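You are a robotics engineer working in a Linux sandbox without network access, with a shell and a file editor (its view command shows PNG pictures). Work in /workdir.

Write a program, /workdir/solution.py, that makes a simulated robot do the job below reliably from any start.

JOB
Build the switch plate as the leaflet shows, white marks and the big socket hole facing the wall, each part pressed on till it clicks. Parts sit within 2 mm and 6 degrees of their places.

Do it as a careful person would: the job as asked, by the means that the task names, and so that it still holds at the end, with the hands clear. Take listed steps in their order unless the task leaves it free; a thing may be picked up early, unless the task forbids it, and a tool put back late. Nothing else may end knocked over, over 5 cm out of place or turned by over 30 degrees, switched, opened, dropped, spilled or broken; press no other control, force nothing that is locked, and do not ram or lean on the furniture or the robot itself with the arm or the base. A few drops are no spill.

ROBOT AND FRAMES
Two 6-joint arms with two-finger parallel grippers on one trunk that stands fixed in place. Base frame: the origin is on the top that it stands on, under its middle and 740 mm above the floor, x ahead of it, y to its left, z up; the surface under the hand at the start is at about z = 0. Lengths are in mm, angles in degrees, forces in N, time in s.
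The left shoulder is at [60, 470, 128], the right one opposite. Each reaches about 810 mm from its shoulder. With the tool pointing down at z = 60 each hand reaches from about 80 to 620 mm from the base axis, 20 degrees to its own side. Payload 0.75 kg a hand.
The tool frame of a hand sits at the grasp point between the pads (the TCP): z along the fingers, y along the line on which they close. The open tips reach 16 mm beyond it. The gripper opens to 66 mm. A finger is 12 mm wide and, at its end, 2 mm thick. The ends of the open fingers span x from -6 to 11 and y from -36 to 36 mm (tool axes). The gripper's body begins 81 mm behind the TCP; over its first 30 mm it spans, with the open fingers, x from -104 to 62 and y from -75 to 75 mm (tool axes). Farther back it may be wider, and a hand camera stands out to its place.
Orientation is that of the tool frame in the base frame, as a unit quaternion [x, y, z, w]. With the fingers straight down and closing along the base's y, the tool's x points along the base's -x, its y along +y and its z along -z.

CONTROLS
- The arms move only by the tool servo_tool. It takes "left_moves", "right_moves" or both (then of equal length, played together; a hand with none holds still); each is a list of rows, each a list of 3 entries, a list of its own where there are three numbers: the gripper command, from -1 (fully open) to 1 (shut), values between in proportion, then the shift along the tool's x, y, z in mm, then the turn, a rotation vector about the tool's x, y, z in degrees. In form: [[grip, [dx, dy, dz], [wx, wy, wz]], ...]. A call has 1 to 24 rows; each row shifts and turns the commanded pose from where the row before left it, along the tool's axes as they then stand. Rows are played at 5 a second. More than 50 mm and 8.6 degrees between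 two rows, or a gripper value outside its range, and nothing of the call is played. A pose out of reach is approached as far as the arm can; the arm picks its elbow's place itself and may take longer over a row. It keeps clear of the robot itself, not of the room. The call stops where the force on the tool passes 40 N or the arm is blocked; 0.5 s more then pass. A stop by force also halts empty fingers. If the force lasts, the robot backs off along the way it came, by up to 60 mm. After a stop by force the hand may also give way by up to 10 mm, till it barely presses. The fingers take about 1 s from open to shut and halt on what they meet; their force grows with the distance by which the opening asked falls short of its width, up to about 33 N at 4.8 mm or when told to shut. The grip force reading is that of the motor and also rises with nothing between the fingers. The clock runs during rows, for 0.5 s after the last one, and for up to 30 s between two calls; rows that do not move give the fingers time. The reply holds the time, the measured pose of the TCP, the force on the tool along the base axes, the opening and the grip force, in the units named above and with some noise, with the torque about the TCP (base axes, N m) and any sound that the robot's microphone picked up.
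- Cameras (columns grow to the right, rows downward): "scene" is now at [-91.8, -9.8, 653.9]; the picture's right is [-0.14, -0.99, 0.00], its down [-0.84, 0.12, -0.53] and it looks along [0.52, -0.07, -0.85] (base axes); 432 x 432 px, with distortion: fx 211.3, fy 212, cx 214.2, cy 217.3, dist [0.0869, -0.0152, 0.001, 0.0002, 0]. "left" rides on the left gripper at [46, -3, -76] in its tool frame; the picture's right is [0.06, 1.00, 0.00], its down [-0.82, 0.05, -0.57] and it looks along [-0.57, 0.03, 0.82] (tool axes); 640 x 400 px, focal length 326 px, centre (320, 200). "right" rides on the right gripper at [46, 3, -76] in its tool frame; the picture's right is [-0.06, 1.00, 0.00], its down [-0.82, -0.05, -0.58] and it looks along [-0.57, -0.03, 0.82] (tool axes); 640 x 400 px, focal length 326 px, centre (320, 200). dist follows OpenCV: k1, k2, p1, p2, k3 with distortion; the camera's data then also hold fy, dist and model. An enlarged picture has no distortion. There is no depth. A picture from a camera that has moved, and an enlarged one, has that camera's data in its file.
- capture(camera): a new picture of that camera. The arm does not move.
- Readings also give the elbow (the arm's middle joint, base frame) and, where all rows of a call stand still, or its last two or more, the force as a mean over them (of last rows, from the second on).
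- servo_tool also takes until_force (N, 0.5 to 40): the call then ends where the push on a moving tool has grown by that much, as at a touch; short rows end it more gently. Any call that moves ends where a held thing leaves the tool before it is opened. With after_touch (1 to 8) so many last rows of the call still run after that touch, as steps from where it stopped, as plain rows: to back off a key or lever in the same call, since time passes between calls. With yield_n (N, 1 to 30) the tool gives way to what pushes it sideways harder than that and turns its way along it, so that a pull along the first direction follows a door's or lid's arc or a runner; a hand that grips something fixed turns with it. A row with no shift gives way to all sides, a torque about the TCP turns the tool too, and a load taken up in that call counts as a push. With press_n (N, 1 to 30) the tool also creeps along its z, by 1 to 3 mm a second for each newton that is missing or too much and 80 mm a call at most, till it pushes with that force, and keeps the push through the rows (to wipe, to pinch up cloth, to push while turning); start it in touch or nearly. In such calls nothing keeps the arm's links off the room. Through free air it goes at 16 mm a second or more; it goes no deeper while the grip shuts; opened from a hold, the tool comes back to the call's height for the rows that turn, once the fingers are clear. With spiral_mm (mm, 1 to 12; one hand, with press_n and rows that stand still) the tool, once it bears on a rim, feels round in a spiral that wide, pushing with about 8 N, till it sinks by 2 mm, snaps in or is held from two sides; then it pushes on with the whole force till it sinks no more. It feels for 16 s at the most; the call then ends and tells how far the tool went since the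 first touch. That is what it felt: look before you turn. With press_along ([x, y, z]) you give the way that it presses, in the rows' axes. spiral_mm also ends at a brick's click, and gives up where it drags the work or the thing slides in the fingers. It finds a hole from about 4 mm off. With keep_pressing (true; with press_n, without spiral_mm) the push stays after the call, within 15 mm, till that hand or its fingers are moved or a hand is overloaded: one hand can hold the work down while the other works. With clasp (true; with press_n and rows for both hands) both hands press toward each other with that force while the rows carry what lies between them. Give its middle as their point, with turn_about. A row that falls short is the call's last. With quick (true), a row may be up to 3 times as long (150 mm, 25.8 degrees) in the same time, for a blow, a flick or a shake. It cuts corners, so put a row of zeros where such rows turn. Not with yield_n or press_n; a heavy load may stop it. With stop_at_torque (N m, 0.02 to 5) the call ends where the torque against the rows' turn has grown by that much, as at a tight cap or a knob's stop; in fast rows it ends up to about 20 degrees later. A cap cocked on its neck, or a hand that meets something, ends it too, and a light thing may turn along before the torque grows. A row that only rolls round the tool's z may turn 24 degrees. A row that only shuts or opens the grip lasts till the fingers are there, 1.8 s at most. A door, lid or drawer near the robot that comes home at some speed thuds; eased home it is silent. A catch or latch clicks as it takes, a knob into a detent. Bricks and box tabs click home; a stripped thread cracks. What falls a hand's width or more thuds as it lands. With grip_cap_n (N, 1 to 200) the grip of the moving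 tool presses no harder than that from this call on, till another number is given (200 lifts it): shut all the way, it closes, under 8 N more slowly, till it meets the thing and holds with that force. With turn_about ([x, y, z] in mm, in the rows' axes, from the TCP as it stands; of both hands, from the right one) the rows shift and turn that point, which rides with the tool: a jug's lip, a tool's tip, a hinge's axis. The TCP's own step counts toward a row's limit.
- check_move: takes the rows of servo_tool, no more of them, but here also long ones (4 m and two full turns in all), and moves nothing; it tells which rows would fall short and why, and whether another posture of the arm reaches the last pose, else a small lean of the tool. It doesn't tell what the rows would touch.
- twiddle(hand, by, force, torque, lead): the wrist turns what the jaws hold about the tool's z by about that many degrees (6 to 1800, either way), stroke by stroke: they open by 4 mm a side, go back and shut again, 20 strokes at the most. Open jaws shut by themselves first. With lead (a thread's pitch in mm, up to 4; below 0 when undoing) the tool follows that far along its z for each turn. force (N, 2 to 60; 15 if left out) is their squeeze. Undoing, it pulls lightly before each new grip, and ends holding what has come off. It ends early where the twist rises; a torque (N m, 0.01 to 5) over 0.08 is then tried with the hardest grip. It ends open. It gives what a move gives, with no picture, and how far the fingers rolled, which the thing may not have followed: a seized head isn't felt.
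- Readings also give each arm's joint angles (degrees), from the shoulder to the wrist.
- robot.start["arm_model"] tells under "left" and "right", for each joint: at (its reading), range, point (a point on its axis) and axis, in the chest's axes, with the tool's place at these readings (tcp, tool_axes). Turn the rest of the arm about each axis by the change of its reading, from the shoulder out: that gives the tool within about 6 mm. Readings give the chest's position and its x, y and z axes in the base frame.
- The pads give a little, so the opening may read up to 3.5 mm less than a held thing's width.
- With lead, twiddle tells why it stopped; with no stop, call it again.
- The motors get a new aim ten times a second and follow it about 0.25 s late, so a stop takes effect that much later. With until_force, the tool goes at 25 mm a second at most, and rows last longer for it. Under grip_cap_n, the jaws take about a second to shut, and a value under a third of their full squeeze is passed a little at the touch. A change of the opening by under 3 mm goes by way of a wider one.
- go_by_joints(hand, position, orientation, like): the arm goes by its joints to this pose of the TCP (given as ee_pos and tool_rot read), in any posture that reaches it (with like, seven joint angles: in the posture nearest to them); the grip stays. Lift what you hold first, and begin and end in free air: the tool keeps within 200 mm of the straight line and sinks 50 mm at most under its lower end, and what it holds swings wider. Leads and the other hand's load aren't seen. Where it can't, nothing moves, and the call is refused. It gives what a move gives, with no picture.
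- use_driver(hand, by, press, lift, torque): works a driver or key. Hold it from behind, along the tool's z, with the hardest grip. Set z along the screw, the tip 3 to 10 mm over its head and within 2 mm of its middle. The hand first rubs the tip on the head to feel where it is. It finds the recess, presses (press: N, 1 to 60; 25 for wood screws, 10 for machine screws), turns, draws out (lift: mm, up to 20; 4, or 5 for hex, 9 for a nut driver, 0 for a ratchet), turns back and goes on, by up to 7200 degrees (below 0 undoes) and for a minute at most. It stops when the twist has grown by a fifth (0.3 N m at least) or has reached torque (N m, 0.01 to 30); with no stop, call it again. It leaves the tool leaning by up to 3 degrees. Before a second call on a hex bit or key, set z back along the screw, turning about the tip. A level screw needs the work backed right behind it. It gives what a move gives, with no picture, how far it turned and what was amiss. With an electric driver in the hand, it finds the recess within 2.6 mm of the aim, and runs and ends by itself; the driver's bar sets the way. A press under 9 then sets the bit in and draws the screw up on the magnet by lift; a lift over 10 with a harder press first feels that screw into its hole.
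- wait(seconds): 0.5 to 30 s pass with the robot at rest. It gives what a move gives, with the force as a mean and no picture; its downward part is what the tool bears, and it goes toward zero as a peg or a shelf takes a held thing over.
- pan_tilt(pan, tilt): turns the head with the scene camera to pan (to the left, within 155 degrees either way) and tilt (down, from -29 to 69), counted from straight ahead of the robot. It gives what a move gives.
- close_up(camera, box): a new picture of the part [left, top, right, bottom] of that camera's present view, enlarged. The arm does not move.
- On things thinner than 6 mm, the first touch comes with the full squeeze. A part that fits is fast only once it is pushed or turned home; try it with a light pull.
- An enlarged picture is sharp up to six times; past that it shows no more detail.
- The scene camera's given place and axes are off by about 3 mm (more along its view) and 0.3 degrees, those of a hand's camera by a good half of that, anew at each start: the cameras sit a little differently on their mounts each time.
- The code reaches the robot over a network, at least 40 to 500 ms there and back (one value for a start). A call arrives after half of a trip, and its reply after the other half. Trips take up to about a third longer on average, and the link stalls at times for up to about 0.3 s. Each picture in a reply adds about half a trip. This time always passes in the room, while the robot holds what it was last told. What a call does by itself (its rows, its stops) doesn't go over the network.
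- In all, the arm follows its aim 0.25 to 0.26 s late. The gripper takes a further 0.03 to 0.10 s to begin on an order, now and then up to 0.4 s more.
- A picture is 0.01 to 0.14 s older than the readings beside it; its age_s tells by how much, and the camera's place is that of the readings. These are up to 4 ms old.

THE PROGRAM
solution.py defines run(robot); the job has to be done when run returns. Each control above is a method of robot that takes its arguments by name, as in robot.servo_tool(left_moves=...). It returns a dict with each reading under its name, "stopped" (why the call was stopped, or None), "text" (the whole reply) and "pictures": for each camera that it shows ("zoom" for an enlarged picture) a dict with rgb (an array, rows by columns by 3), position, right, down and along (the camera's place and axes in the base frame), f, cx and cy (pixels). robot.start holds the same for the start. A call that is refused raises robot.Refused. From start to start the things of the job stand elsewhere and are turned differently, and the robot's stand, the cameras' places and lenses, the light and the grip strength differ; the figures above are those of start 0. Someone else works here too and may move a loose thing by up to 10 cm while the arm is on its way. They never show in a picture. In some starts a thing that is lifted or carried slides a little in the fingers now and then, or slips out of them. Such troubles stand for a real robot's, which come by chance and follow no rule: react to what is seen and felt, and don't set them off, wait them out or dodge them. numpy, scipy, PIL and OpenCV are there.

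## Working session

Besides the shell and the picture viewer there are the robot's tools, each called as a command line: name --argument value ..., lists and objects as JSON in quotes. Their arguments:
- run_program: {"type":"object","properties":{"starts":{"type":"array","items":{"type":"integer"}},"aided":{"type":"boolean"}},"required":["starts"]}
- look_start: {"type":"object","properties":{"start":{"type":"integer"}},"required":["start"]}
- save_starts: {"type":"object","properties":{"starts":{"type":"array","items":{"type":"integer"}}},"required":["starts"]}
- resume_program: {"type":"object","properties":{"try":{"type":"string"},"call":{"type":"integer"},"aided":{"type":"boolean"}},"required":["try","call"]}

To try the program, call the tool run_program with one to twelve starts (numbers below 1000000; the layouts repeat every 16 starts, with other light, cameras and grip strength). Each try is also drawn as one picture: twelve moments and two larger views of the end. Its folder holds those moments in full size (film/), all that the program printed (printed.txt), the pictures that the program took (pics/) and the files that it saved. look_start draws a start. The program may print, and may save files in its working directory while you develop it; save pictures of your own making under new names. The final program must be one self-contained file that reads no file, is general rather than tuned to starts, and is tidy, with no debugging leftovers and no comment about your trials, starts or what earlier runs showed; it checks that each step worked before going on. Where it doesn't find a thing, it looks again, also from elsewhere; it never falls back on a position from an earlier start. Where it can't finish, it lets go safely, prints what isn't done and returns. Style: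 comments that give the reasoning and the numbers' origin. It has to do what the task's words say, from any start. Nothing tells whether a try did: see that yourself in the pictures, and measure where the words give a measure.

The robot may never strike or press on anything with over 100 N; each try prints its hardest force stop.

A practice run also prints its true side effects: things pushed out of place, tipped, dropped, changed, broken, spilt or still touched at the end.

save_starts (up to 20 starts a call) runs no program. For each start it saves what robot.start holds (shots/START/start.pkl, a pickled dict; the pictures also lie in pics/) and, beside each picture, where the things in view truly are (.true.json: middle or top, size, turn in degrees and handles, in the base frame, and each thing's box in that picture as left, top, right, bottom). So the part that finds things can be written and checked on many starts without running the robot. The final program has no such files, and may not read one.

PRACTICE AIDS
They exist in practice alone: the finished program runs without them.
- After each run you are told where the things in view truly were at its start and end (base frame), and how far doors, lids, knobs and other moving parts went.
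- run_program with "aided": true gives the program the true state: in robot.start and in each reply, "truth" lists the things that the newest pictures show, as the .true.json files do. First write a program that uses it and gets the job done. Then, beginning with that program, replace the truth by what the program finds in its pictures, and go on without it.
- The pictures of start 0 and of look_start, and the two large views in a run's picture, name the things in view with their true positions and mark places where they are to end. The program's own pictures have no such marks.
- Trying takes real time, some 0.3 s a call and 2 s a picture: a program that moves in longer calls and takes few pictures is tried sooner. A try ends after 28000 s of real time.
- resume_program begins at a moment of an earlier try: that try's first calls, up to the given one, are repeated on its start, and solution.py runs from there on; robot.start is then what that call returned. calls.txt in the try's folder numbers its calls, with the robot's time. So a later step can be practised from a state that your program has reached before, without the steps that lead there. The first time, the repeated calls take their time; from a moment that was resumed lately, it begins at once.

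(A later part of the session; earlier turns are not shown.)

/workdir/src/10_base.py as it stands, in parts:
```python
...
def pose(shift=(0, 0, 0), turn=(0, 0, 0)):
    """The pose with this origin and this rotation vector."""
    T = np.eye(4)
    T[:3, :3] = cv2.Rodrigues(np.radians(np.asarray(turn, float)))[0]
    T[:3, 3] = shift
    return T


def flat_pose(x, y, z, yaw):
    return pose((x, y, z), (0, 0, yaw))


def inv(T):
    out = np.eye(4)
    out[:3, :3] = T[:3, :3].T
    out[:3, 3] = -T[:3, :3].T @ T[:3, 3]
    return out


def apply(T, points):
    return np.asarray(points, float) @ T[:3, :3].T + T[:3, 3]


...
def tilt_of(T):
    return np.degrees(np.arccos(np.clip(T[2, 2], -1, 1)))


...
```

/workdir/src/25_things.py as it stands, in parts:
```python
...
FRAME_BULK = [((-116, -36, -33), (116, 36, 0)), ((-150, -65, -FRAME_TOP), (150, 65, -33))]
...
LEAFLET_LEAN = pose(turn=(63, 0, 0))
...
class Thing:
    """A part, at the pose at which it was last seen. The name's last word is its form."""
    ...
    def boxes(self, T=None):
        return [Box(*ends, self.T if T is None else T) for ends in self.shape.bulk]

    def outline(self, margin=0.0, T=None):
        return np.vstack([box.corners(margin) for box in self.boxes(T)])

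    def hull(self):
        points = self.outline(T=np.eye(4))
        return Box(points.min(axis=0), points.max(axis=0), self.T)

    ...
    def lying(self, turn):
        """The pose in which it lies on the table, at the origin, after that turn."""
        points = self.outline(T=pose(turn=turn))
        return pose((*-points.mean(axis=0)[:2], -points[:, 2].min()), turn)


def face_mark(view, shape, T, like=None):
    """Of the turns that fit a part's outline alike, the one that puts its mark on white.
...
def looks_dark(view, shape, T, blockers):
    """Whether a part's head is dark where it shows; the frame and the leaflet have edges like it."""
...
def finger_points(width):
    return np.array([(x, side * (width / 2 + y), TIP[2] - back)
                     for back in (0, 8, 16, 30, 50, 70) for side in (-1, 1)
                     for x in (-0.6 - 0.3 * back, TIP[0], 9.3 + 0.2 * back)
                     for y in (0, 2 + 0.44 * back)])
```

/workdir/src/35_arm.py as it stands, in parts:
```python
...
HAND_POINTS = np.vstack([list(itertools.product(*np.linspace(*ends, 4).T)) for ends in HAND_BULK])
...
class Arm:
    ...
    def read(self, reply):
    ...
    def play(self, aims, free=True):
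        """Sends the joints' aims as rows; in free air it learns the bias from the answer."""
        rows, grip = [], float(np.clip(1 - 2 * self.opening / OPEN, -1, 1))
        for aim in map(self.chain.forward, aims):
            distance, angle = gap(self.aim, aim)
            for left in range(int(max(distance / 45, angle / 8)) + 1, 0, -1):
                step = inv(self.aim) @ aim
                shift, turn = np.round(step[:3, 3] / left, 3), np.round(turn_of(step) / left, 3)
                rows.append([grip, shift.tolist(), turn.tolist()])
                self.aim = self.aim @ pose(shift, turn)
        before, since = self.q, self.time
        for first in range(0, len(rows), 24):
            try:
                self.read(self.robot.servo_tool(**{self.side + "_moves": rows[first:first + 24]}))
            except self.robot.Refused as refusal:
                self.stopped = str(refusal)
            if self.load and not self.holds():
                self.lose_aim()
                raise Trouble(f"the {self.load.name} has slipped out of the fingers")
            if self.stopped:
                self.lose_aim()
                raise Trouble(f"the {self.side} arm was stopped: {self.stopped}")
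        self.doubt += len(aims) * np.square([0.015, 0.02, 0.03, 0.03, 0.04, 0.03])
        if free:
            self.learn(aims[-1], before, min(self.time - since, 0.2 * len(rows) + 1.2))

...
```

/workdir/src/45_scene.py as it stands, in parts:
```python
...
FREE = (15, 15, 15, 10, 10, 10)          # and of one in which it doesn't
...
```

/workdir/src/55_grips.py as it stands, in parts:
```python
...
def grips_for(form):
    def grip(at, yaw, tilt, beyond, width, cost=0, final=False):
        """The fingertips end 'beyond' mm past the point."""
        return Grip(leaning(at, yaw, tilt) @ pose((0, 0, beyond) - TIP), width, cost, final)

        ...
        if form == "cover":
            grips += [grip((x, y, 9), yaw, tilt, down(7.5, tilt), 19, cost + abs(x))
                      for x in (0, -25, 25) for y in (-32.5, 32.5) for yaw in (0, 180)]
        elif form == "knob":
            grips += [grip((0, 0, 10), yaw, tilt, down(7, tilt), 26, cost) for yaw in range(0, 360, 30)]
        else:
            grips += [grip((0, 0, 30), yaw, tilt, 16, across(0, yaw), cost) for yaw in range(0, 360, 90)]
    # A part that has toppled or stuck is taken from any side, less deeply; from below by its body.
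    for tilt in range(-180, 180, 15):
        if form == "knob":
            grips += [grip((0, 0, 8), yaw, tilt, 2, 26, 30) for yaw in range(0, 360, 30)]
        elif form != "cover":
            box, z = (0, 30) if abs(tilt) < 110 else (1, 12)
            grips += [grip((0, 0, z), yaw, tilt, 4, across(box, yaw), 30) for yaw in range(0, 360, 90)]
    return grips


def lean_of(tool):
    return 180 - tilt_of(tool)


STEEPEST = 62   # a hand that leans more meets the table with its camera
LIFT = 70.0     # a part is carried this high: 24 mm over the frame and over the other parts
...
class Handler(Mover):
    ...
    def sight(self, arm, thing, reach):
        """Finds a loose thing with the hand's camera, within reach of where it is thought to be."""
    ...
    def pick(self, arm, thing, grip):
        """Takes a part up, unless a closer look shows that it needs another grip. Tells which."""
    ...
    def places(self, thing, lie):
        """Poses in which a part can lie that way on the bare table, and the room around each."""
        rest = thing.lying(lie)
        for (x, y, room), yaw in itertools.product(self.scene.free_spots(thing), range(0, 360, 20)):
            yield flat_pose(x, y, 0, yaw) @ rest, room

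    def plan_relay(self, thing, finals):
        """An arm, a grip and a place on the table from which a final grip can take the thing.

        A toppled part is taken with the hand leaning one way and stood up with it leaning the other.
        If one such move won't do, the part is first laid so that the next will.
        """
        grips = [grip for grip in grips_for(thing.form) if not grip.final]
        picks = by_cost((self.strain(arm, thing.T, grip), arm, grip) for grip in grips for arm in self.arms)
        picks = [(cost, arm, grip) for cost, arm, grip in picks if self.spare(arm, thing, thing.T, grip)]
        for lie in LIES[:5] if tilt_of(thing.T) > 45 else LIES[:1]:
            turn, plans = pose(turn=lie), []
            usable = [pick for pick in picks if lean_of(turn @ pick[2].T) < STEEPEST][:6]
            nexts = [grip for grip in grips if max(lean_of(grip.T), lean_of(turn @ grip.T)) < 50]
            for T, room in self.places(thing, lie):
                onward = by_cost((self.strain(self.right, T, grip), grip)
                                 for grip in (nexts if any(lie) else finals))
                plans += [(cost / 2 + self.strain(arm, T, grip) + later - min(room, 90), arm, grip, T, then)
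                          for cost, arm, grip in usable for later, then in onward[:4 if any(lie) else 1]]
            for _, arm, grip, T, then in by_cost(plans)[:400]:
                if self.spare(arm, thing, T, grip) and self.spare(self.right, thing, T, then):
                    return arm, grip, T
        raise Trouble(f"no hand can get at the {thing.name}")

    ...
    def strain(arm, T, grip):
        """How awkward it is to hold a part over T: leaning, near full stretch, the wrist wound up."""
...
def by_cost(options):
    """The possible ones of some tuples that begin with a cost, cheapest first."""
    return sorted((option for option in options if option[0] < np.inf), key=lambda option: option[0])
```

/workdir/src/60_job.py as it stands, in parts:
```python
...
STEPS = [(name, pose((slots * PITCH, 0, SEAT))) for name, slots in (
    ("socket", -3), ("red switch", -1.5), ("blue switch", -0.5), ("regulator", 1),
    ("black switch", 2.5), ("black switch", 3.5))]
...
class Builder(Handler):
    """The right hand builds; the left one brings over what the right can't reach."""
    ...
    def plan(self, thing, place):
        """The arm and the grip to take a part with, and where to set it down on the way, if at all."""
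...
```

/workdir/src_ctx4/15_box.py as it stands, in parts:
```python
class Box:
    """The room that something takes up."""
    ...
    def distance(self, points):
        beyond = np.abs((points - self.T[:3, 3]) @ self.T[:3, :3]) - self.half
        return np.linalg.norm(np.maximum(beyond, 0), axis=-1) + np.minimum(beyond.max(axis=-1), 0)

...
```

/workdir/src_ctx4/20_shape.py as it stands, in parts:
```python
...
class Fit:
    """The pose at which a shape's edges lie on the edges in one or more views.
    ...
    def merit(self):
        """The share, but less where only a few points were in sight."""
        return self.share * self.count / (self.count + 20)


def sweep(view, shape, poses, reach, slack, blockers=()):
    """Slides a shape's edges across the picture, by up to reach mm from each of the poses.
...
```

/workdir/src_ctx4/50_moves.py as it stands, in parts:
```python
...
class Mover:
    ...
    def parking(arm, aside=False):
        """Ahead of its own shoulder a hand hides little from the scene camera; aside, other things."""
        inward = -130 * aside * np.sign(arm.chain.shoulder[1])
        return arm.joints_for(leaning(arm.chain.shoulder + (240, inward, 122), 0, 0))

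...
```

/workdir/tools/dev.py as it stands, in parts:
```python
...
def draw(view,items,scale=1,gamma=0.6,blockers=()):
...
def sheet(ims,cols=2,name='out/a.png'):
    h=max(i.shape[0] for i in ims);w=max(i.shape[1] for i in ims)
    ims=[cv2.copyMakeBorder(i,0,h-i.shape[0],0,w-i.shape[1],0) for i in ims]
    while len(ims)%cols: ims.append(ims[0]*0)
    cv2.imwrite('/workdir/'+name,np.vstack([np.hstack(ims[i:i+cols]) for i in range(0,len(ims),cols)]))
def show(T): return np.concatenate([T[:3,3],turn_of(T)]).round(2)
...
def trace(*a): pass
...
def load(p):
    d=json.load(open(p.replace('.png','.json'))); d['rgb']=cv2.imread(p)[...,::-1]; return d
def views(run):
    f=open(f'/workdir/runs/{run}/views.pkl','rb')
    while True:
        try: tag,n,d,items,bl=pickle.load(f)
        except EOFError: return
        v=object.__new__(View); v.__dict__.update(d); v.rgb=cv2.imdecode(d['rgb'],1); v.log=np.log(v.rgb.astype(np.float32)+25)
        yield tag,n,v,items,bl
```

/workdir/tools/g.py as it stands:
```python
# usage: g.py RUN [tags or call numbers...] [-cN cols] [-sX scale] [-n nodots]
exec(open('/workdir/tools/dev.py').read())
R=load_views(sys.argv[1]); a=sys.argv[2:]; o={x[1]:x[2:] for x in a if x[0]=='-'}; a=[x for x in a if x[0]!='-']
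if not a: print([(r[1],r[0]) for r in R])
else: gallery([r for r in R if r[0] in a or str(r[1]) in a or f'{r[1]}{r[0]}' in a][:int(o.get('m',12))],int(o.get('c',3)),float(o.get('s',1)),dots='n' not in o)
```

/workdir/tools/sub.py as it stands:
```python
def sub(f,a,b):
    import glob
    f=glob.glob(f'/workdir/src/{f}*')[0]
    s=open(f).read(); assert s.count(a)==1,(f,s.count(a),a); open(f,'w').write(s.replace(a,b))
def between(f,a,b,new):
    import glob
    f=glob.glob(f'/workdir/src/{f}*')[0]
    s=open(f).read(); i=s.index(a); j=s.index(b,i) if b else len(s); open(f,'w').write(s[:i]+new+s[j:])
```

```bash
cd /workdir && cat > tools/d.sh <<'EOF'
# drop summary: d.sh RUN...
for d in "$@"; do echo "## $d"; grep -E "DROP|TRUTH|TROUBLE|==|sight|REPLAN|ASKEW|DONE|CAUGHT|TWIST|stopped" /workdir/runs/$d/trace.txt | sed -n '/DROP/,/DONE/p' | grep -v "slipped out" | sed 's/\(sight[^]]*\] [0-9]*\) \[[^]]*\]/\1/; s/  */ /g' | awk '{k=$0; sub(/^\[[0-9]*\] /,"",k); if(!(k in s)) print; s[k]=1}' | cut -c1-120; done
EOF
sh tools/d.sh 025_start138 025_start1 025_start3 025_start9
```

```text
## 025_start138
[131] DROP socket 0.88 [315.01 -30.27 71.36 -1.71 -0.55 -83.56]
[146] sight socket [0.21, 0.22, 0.78] 61 [343.77 -44.1 56.3 ] 88.04
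[146] ASKEW socket
[146] TROUBLE no hand can get at the socket
[161] TRUTH socket module [351.0, -37.0, 67.0] -87.0 90
[161] == relay socket left [170.32 -32.12 22.2 90.73 52.38 -90.73] 53
[164] sight socket [0.63, 0.7, 0.96] 110 [367.44 -42.05 68.92] 89.76
[164] REPLAN socket None
[168] == relay socket right [ 160. 50. 0. -0. -0. -120.] 45
[172] sight socket [1.0, 1.0] 240 [367.54 -40.88 67.1 ] 90.15
[174] sight socket [0.95, 0.95] 232 [367.48 -40.76 67.33] 90.2
[211] == socket 0
[214] sight socket [0.99, 0.99] 243 [158.65 50.9 -1.55] 0.47
[216] sight socket [1.0, 1.0] 246 [158.8 50.77 -1.36] 0.48
[288] DONE socket True
[316] DROP red switch 0.57 [ 375.27 -188.49 77.25 -1.11 -0.73 -124.32]
[328] TRUTH red switch module [537.0, -177.0, 11.0] 110.0 87
[328] == relay red switch right [170.32 -7.12 10.95 90.73 52.38 -90.73] 18
[331] sight red switch [0.67, 0.59, 0.71] 104 [ 530.04 -164.89 12.37] 87.74
[331] REPLAN red switch None
[333] TROUBLE no hand can get at the red switch
[350] sight red switch [0.61, 0.61, 0.74] 109 [ 532.65 -163.99 11.92] 86.51
[354] sight red switch [0.7, 0.69, 0.85] 100 [ 535.77 -163.63 8.43] 85.4
[387] TRUTH red switch module [164.0, -17.0, 11.0] 57.0 87
[387] == relay red switch right [160. -50. 0. 0. 0. -80.] 41
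[390] sight red switch [0.99, 0.99] 174 [172.81 -6.59 8.59] 86.89
[392] sight red switch [1.0, 1.0] 176 [172.53 -6.17 8.28] 86.97
[417] == red switch 0
[420] sight red switch [0.98, 0.98] 172 [163.39 -49.41 -0.89] 0.51
[422] sight red switch [0.95, 0.95] 167 [163.59 -49.56 -0.73] 0.54
[492] DONE red switch True
[553] DROP blue switch 1.0 [336.45 -95.66 88.29 -0.29 0.09 -90.5 ]
[567] sight blue switch [0.0, 0.68, 0.8] 76 [319.67 -81.28 61.29] 87.79
[567] ASKEW blue switch
[567] == relay blue switch right [160. -50. 0. 0. 0. -40.] 29
[570] sight blue switch [0.77, 0.77] 30 [301.37 -91.36 29.76] 92.12
[570] TROUBLE the blue switch isn't where it was
[585] TRUTH blue switch module [211.0, -79.0, 11.0] -33.0 87
[585] TROUBLE no hand can get at the blue switch
## 025_start1
[93] DROP socket 0.51 [ 343.43 105.24 58.43 -0.65 1.15 -147.19]
[105] TRUTH socket module [311.0, 80.0, 21.0] 172.0 82
[105] == relay socket left [185. -50. 0. 0. 0. 160.] 22
[108] sight socket [0.16, 0.22, None] 29 [340.34 77.94 21.49] 80.89
[108] TROUBLE the socket isn't where it was
[127] TRUTH socket module [249.0, 140.0, 21.0] 171.0 82
[127] == relay socket left [ 185. -50. 0. -0. -0. -120.] 36
[130] sight socket [0.96, 0.96] 243 [259.07 150.8 19.48] 81.67
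[133] sight socket [0.92, 0.92] 234 [259.03 150.56 20.06] 81.65
[166] == socket 0
[169] sight socket [0.98, 0.98] 242 [184.86 -53.58 -1.01] 0.68
[172] sight socket [0.99, 0.99] 244 [185.03 -53.42 -0.88] 0.7
[246] DONE socket True
[560] DROP black switch 0.0 [ 229.46 -354.38 69.87 -0.12 -0.16 51.86]
[571] TRUTH black switch module [355.0, 145.0, 19.0] -36.0 0
[571] TRUTH black switch module [239.0, -328.0, 11.0] 51.0 87
[571] TROUBLE no hand can get at the black switch
## 025_start3
[323] DROP blue switch 0.0 [138.98 35.96 55.81 -1.63 -1.23 -46.43]
[335] TRUTH blue switch module [142.0, 87.0, 16.0] -148.0 61
[335] == relay blue switch left [135. -75. 0. 0. 0. -80.] 27
[338] sight blue switch [0.94, 0.94] 149 [127.11 80.47 8.32] 61.53
[338] REPLAN blue switch None
[340] == relay blue switch left [135. -75. 0. 0. 0. 180.] 32
[343] sight blue switch [0.97, 0.97] 154 [126.94 80.59 8.41] 61.57
[346] sight blue switch [1.0, 1.0] 159 [126.91 80.55 8.43] 61.59
[369] == blue switch 0
[372] sight blue switch [0.97, 0.97] 170 [135.34 -76.66 -1.39] 0.42
[374] sight blue switch [0.99, 0.99] 175 [135.48 -76.47 -0.66] 0.37
[445] DONE blue switch True
[553] DROP black switch 0.85 [ 263.42 -199.56 86.6 0.59 -0.77 -116.17]
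[563] TRUTH black switch module [260.0, -211.0, 65.0] -108.0 0
[563] TRUTH black switch module [224.0, -506.0, 19.0] -6.0 0
[564] == black switch 0
[567] sight black switch [0.99, 0.99] 174 [ 260.49 -208.92 46.71] 0.73
[569] sight black switch [1.0, 1.0] 176 [ 260.61 -208.9 46.96] 0.77
[663] DONE black switch True
[779] DROP knob 0.0 [170.55 106.03 69.64 -1.41 0.98 148.7 ]
[791] == knob 10
[795] sight knob [0.87, 0.87] 111 [170.77 105.44 -1.02] 1.11
[797] sight knob [0.88, 0.88] 113 [170.88 105.09 -0.85] 1.09
[861] DONE knob True
[891] DROP cover 0.51 [364.29 -88.4 89.9 0.68 0.41 -5.1 ]
[903] TRUTH cover plate [372.0, -94.0, 44.0] 172.0 18
[918] == cover 6
[921] sight cover [0.59, 0.57] 144 [347.78 -90.16 34.92] 5.94
[923] sight cover [0.65, 0.66] 95 [352.46 -85.55 23.26] 6.68
[923] TROUBLE the cover has moved
[972] TROUBLE the cover is nowhere to be seen
## 025_start9
[175] DROP red switch 0.79 [ 208.2 -110.92 83.81 -0.37 -0.52 -124.93]
[186] TRUTH red switch module [58.0, -99.0, 11.0] 25.0 87
[186] == relay red switch left [ 110. 150. 0. -0. -0. -100.] 42
[190] sight red switch [0.99, 0.99] 175 [ 40.97 -104.65 10.15] 87.08
[195] sight red switch [1.0, 1.0] 176 [ 40.83 -104.98 10.2 ] 87.17
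[222] == red switch 20
[226] sight red switch [1.0, 1.0] 157 [110.8 149. 0.01] 0.39
[229] sight red switch [1.0, 1.0] 157 [110.79 148.88 0.07] 0.33
[307] DONE red switch True
[412] DROP regulator 0.38 [ 168.18 -162.29 76.5 -0.33 -0.34 -13.09]
[424] TRUTH fan regulator module [145.0, -95.0, 22.0] 58.0 82
[424] == relay regulator right [ 110. -72.73 22.2 -0. -127.28 127.28] 8
[427] sight regulator [0.99, 0.99] 185 [ 162.86 -105.96 18.87] 81.7
[429] sight regulator [1.0, 1.0] 186 [ 163.24 -105.75 18.9 ] 81.69
[453] TRUTH fan regulator module [110.0, -90.0, 22.0] -180.0 82
[453] == relay regulator right [ 110. -100. 0. 0. 0. 180.] 37
[456] sight regulator [1.0, 1.0] 185 [110.08 -66.68 18.54] 81.54
[456] REPLAN regulator None
[458] == relay regulator right [ 110. -125. 0. -0. -0. -100.] 52
[462] sight regulator [1.0, 1.0] 148 [110.39 -64.85 20.48] 82.28
[465] sight regulator [1.0, 1.0] 140 [110.71 -65.72 19.95] 82.19
[493] == regulator 0
[496] sight regulator [0.97, 0.97] 175 [ 108.22 -124.79 0.59] 0.38
[498] sight regulator [0.96, 0.96] 174 [ 107.98 -124.3 0.64] 0.33
[572] DONE regulator True
[601] DROP black switch 0.63 [ 190.82 -88.83 74.45 -0.05 -1.23 -146.59]
[612] TRUTH black switch module [53.0, -169.0, 11.0] -64.0 87
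[612] TRUTH black switch module [295.0, -301.0, 19.0] 38.0 0
[612] == relay black switch right [110. -75. 0. 0. 0. 60.] 42
[615] sight black switch [1.0, 1.0] 177 [ 44.69 -153.26 9.91] 86.59
[618] sight black switch [1.0, 1.0] 176 [ 43.94 -151.42 10.22] 87.04
[639] == black switch 0
[643] sight black switch [0.99, 0.99] 174 [110.97 -73.97 0.5 ] 0.27
[646] sight black switch [0.95, 0.95] 167 [110.84 -73.97 0.55] 0.21
[724] DONE black switch True
[743] DROP black switch 0.94 [ 241.08 -186.57 86.62 0.15 -0.33 -82.45]
[757] sight black switch [0.0, 0.0, 0.71] 66 [ 243.9 -193.75 74.29] 166.61
[757] ASKEW black switch
[757] == relay black switch right [110. -54.35 22.2 90. 0. 0. ] 57
[760] sight black switch [0.1, 0.62, 0.78] 69 [ 245.65 -196.55 49.28] 62.87
[760] REPLAN black switch None
[763] TROUBLE no hand can get at the black switch
[772] TRUTH black switch module [240.0, -156.0, 41.0] -90.0 0
[772] TRUTH black switch module [245.0, -184.0, 62.0] -90.0 62
[773] == relay black switch right [110. -75. 0. 0. 0. 140.] 58
[777] sight black switch [0.58, 0.49, 0.78] 60 [ 230.18 -143.45 84.61] 175.04
[782] == relay black switch right [110. -54.35 22.2 90. 0. 0. ] 60
[786] sight black switch [0.62, 0.57, 0.76] 52 [ 250.46 -148.9 48.18] 61.64
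[789] == relay black switch left [110. 75. 0. 0. 0. 180.] 32
[793] sight black switch [0.14, 0.09, 0.93] 28 [ 247.87 -117.63 63.59] 176.51
[805] == relay black switch right [110. -75. 0. 0. 0. 140.] 60
[809] sight black switch [0.42, 0.43, 0.77] 92 [ 236.33 -170.28 107.26] 146.47
[812] == relay black switch right [110. -54.35 22.2 90. 0. 0. ] 27
[815] sight black switch [0.54, 0.62, None] 64 [ 231.39 -153.45 107.24] 143.63
[815] TROUBLE the black switch isn't where it was
[842] == relay black switch right [110. -75. 0. 0. 0. 140.] 61
[846] sight black switch [0.42, 0.23, 0.71] 91 [ 237.5 -141.17 97.82] 130.1
[852] sight black switch [0.78, 0.51] 51 [ 256.16 -112.46 61.59] 130.45
```

```bash
cd /workdir && cat > tools/t_plan.py <<'EOF'
exec(open('/workdir/tools/dev.py').read())
import time
def trace(*a): pass
class R:
    class Refused(Exception): pass
    def __init__(s,n): s.start=pickle.load(open(f'/workdir/shots/{n}/start.pkl','rb'))
def make(fx=340,fy=-100,nb=2):
    b=Builder(R(1)); sc=b.scene; sc.frame=b.frame=flat_pose(fx,fy,46,-90)
    sc.work=[Box(*e,sc.frame) for e in FRAME_BULK]
    sc.furniture+=[Box((-213,-5,-130),(213,300,3),flat_pose(fx+230,fy,0,-90)@LEAFLET_LEAN)]
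    sc.built=[Thing(n,sc.frame@p) for n,p in STEPS[:nb]]
    sc.loose=[Thing('cover',flat_pose(fx+135,fy+30,16,-90))] if nb<7 else []
    for a in b.arms: a.q=b.parking(a); a.width=66
    return b
def chain(b,t,place,log=False):
    b.scene.loose.append(t); n=0
    try:
        for n in range(1,7):
            arm,g,T=b.plan(t,place)
            if log: print('   ',arm.side,round(lean_of(t.T@g.T)),T is not None and (show(T),round(lean_of(T@g.T))))
            if T is None: return n
            t.T=T
        return 9
    except Trouble: return -n
    finally: b.scene.loose.remove(t)
if __name__=='__main__':
    rng=np.random.default_rng(0); b=make()
    for name,step,lies in (('blue switch',2,[(0,87,0),(0,-87,0),(82,0,0),(180,0,0)]),('regulator',3,[(82,0,0),(0,87,0),(154,0,0)]),('knob',6,[(88,0,0),(180,0,0)])):
        for lie in lies:
            out=[];t0=time.time()
            while len(out)<int(sys.argv[1]):
                t=Thing(name,np.eye(4)); x,y,a=rng.uniform(60,480),rng.uniform(-420,250),rng.uniform(0,360)
                t.T=flat_pose(x,y,0,a)@t.lying(lie)
                if min(bx.distance(t.outline()).min() for bx in b.scene.boxes())<5: continue
                n=chain(b,t,STEPS[step][1]); out.append(n if 0<n<9 else (n,int(x),int(y)))
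            print(name,lie,*out,round((time.time()-t0)/len(out),1),'s')
EOF
python3 tools/t_plan.py 12; python3 tools/g.py 025_start9 757sight 773fallen 772fallen 777 -c4 >/dev/null; cp out/a.png out/b.png; python3 tools/g.py 025_start3 921 923 -c2 > /dev/null; ls runs/025_start3/pics | grep -E "^9[5-9].*png" | tr '\n' ' '
```

```text
blue switch (0, 87, 0) 2 (-1, 452, 126) 2 2 (-1, 185, -136) (-1, 112, 29) 2 2 2 (-1, 95, 137) 2 2 1.3 s
blue switch (0, -87, 0) (-1, 229, -286) 2 (-1, 104, 1) 2 2 2 2 2 2 2 2 2 0.8 s
blue switch (82, 0, 0) 3 2 2 2 2 2 (-1, 462, -172) 2 2 2 2 2 0.4 s
blue switch (180, 0, 0) 3 (-1, 189, -239) 3 3 3 3 3 (-1, 299, -415) (-1, 138, 30) (-1, 90, -85) 3 3 2.7 s
regulator (82, 0, 0) 2 2 2 2 2 2 2 2 2 2 2 2 0.3 s
regulator (0, 87, 0) 2 (-1, 469, -82) 2 3 2 2 2 3 2 2 2 3 1.1 s
regulator (154, 0, 0) 3 3 3 (-1, 123, -24) 3 3 3 3 3 3 3 3 2.1 s
knob (88, 0, 0) (9, 411, 87) (9, 443, 131) (9, 374, -361) (9, 226, -284) (9, 476, -242) (9, 132, -27) (9, 360, 236) (9, 473, 140) (9, 131, -33) (9, 342, 89) (9, 156, 45) (9, 142, 231) 14.1 s
knob (180, 0, 0) (-1, 283, 143) (-1, 358, 145) (-1, 214, -34) (-1, 428, 179) (-1, 143, 6) (-1, 314, -291) (-1, 272, 126) (-1, 91, -50) (-1, 88, 98) (-1, 227, -222) (-1, 211, -33) (-1, 209, 7) 4.4 s
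957_scene.png 958_zoom.png 963_scene.png 964_zoom.png 971_scene.png 972_zoom.png 973_zoom.png 976_zoom.png 978_zoom.png 992_scene.png 993_zoom.png 
```

```bash
cd /workdir && cat > /tmp/e5.py <<'EOF'
exec(open('/workdir/tools/sub.py').read())
sub('55','''    for tilt in range(-180, 180, 15):
        if form == "knob":''','''    for tilt in range(-180, 180, 10):
        if form == "knob":''')
sub('55','''grips += [grip((0, 0, 8), yaw, tilt, 2, 26, 30) for''','''grips += [grip((0, 0, 9), yaw, tilt, 2, 26, 30) for''')
sub('55','''STEEPEST = 62 ''','''def clears_table(T, grip):
    """Whether the hand keeps off the table while it holds a part at T."""
    hand, fingers = (apply(T @ grip.T, points)[:, 2].min()
                     for points in (HAND_POINTS, finger_points(grip.width + 8)))
    return hand > 11 and fingers > 1


STEEPEST = 62 ''')
between('55','''            turn, plans = pose(turn=lie), []
''','''            for _, arm, grip, T, then in''','''            rest, plans = thing.lying(lie), []
            usable = [pick for pick in picks if clears_table(rest, pick[2])][:8]
            nexts = finals if not any(lie) else [
                grip for grip in grips if clears_table(rest, grip) and clears_table(np.eye(4), grip)]
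            for T, room in self.places(thing, lie) if usable else ():
                onward = by_cost((self.strain(self.right, T, grip), grip) for grip in nexts)
                plans += [(cost / 2 + self.strain(arm, T, grip) + later - min(room, 90), arm, grip, T, then)
                          for later, then in onward[:1] for cost, arm, grip in usable]
''')
EOF
python3 /tmp/e5.py; python3 tools/t_plan.py 12
```

```text
blue switch (0, 87, 0) 2 3 2 2 3 3 2 2 2 3 2 2 0.4 s
blue switch (0, -87, 0) 3 2 3 2 2 2 2 2 2 2 2 2 0.3 s
blue switch (82, 0, 0) 3 2 2 2 2 2 (-1, 462, -172) 2 2 2 2 2 0.4 s
blue switch (180, 0, 0) 3 3 3 3 3 3 3 3 3 3 3 3 0.8 s
regulator (82, 0, 0) 2 2 2 2 2 2 2 2 2 2 2 2 0.3 s
regulator (0, 87, 0) 2 (-1, 469, -82) 2 3 2 2 2 3 2 2 2 3 0.4 s
regulator (154, 0, 0) 3 3 3 3 3 3 3 3 3 3 3 3 0.7 s
knob (88, 0, 0) 2 3 3 3 3 3 2 2 3 3 3 2 0.8 s
knob (180, 0, 0) 3 3 3 3 3 3 3 3 3 3 3 3 1.5 s
```

```bash
cd /workdir && python3 -c "
import cv2,numpy as np
b=cv2.imread('out/b.png');a=cv2.imread('out/a.png');z=cv2.imread('runs/025_start3/pics/958_zoom.png')
z=cv2.resize(z,(a.shape[0],a.shape[0]));a=np.hstack([z,a])
f=lambda c:cv2.resize(c,None,fx=1600/c.shape[1],fy=1600/c.shape[1],interpolation=cv2.INTER_AREA)
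cv2.imwrite('out/a.png',np.vstack([f(b),f(a)]))"; grep fallen runs/025_start9/trace.txt | sed -n '/^\[77/p' | cut -c1-150
```

```text
[773] fallen black switch [ 237.26 -175.89   72.  ] 0.81 95 [ 242.29 -152.78   91.94   93.6   -81.98  -48.24] 117.85
```

View /workdir/out/a.png

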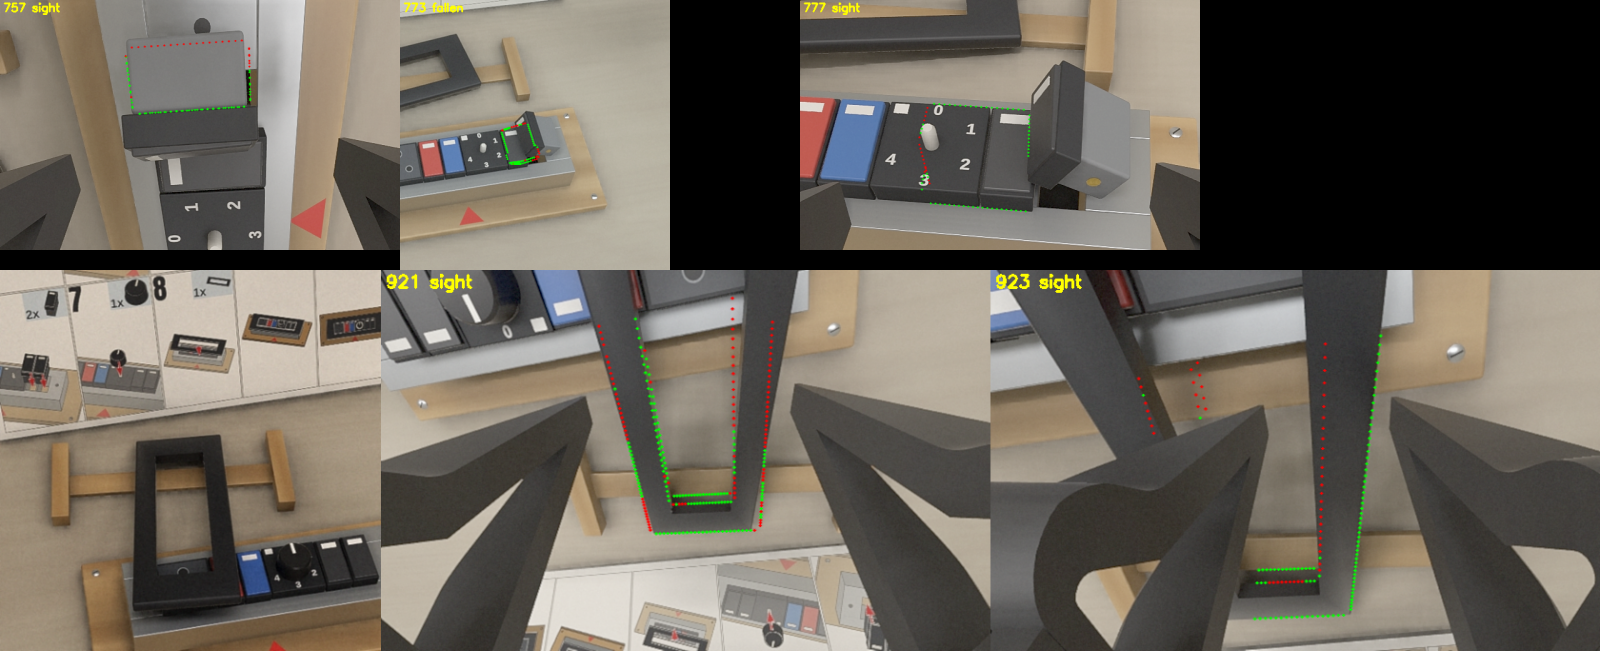

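```bash
cd /workdir && cat > /tmp/k.py <<'EOF'
exec(open('/workdir/tools/dev.py').read())
import time
ims=[]
for run,cases in (('025_start9',{(757,'sight'):(240,-181,50),(773,'fallen'):(237,-176,72),(777,'sight'):(245,-186,62)}),('025_start138',{(146,'sight'):(338,-37,48),(567,'sight'):(338,-94,50)})):
  for tag,n,v,items,bl in views(run):
    if (n,tag) in cases:
        thing=Thing(items[0][0],pose(np.subtract(cases[n,tag],(0,0,18))))
        spot, centred = thing.hull().T[:3,3], inv(thing.hull().T) @ thing.T
        askew = [pose(spot, (0, 0, yaw)) @ pose(turn=(0, tilt, 0)) @ pose(turn=(0, 0, spin)) @ centred
             for tilt in range(15, 180, 15) for spin in range(0, 180, 15)
             for yaw in np.linspace(0, 360, 2 + int(23 * np.sin(np.radians(tilt))), endpoint=False)]
        t0=time.time(); res=[]
        for k,(sc, T, swing) in enumerate(sweep(v, thing.shape, askew, 25, 2, bl)[:150]):
            T = Fit([v], thing.shape, swing @ T, FREE, (5, 3, 2), bl).T
            fit = Fit([v], thing.shape, face_mark(v, thing.shape, T, thing.T), FREE, (2, 1.5, 1), bl)
            res.append((fit.merit(),k,fit))
        res.sort(key=lambda r:-r[0])
        print(n,round(time.time()-t0),[(k,round(float(f.share),2),f.count,round(tilt_of(f.T)),bool(looks_dark(v,thing.shape,f.T,bl))) for m,k,f in res[:6]])
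        ims.append(draw(v,[(thing.shape,res[0][2].T)],blockers=bl))
sheet(ims,3)
EOF
python3 /tmp/k.py
```

```text
757 6 [(35, 0.81, 119, 71, True), (98, 0.81, 119, 70, True), (95, 0.83, 93, 73, True), (59, 0.8, 118, 70, True), (90, 0.82, 98, 64, True), (14, 0.82, 97, 69, True)]
773 5 [(1, 0.8, 94, 118, True), (55, 0.78, 93, 121, True), (54, 0.77, 82, 148, True), (148, 0.74, 89, 123, True), (62, 0.74, 78, 147, True), (58, 0.73, 84, 116, True)]
777 7 [(78, 0.95, 143, 62, True), (138, 0.71, 79, 174, True), (66, 0.71, 79, 170, True), (51, 0.71, 67, 127, True), (75, 0.68, 65, 168, True), (89, 0.64, 77, 93, True)]
146 7 [(36, 0.94, 45, 137, True), (40, 0.75, 114, 91, True), (61, 0.75, 114, 91, True), (7, 0.75, 76, 168, True), (14, 0.85, 46, 124, True), (27, 0.72, 72, 168, True)]
567 7 [(102, 0.79, 82, 97, True), (97, 0.85, 60, 94, True), (86, 0.77, 80, 98, True), (14, 0.93, 39, 168, True), (65, 0.93, 39, 171, True), (137, 0.76, 81, 97, True)]
```

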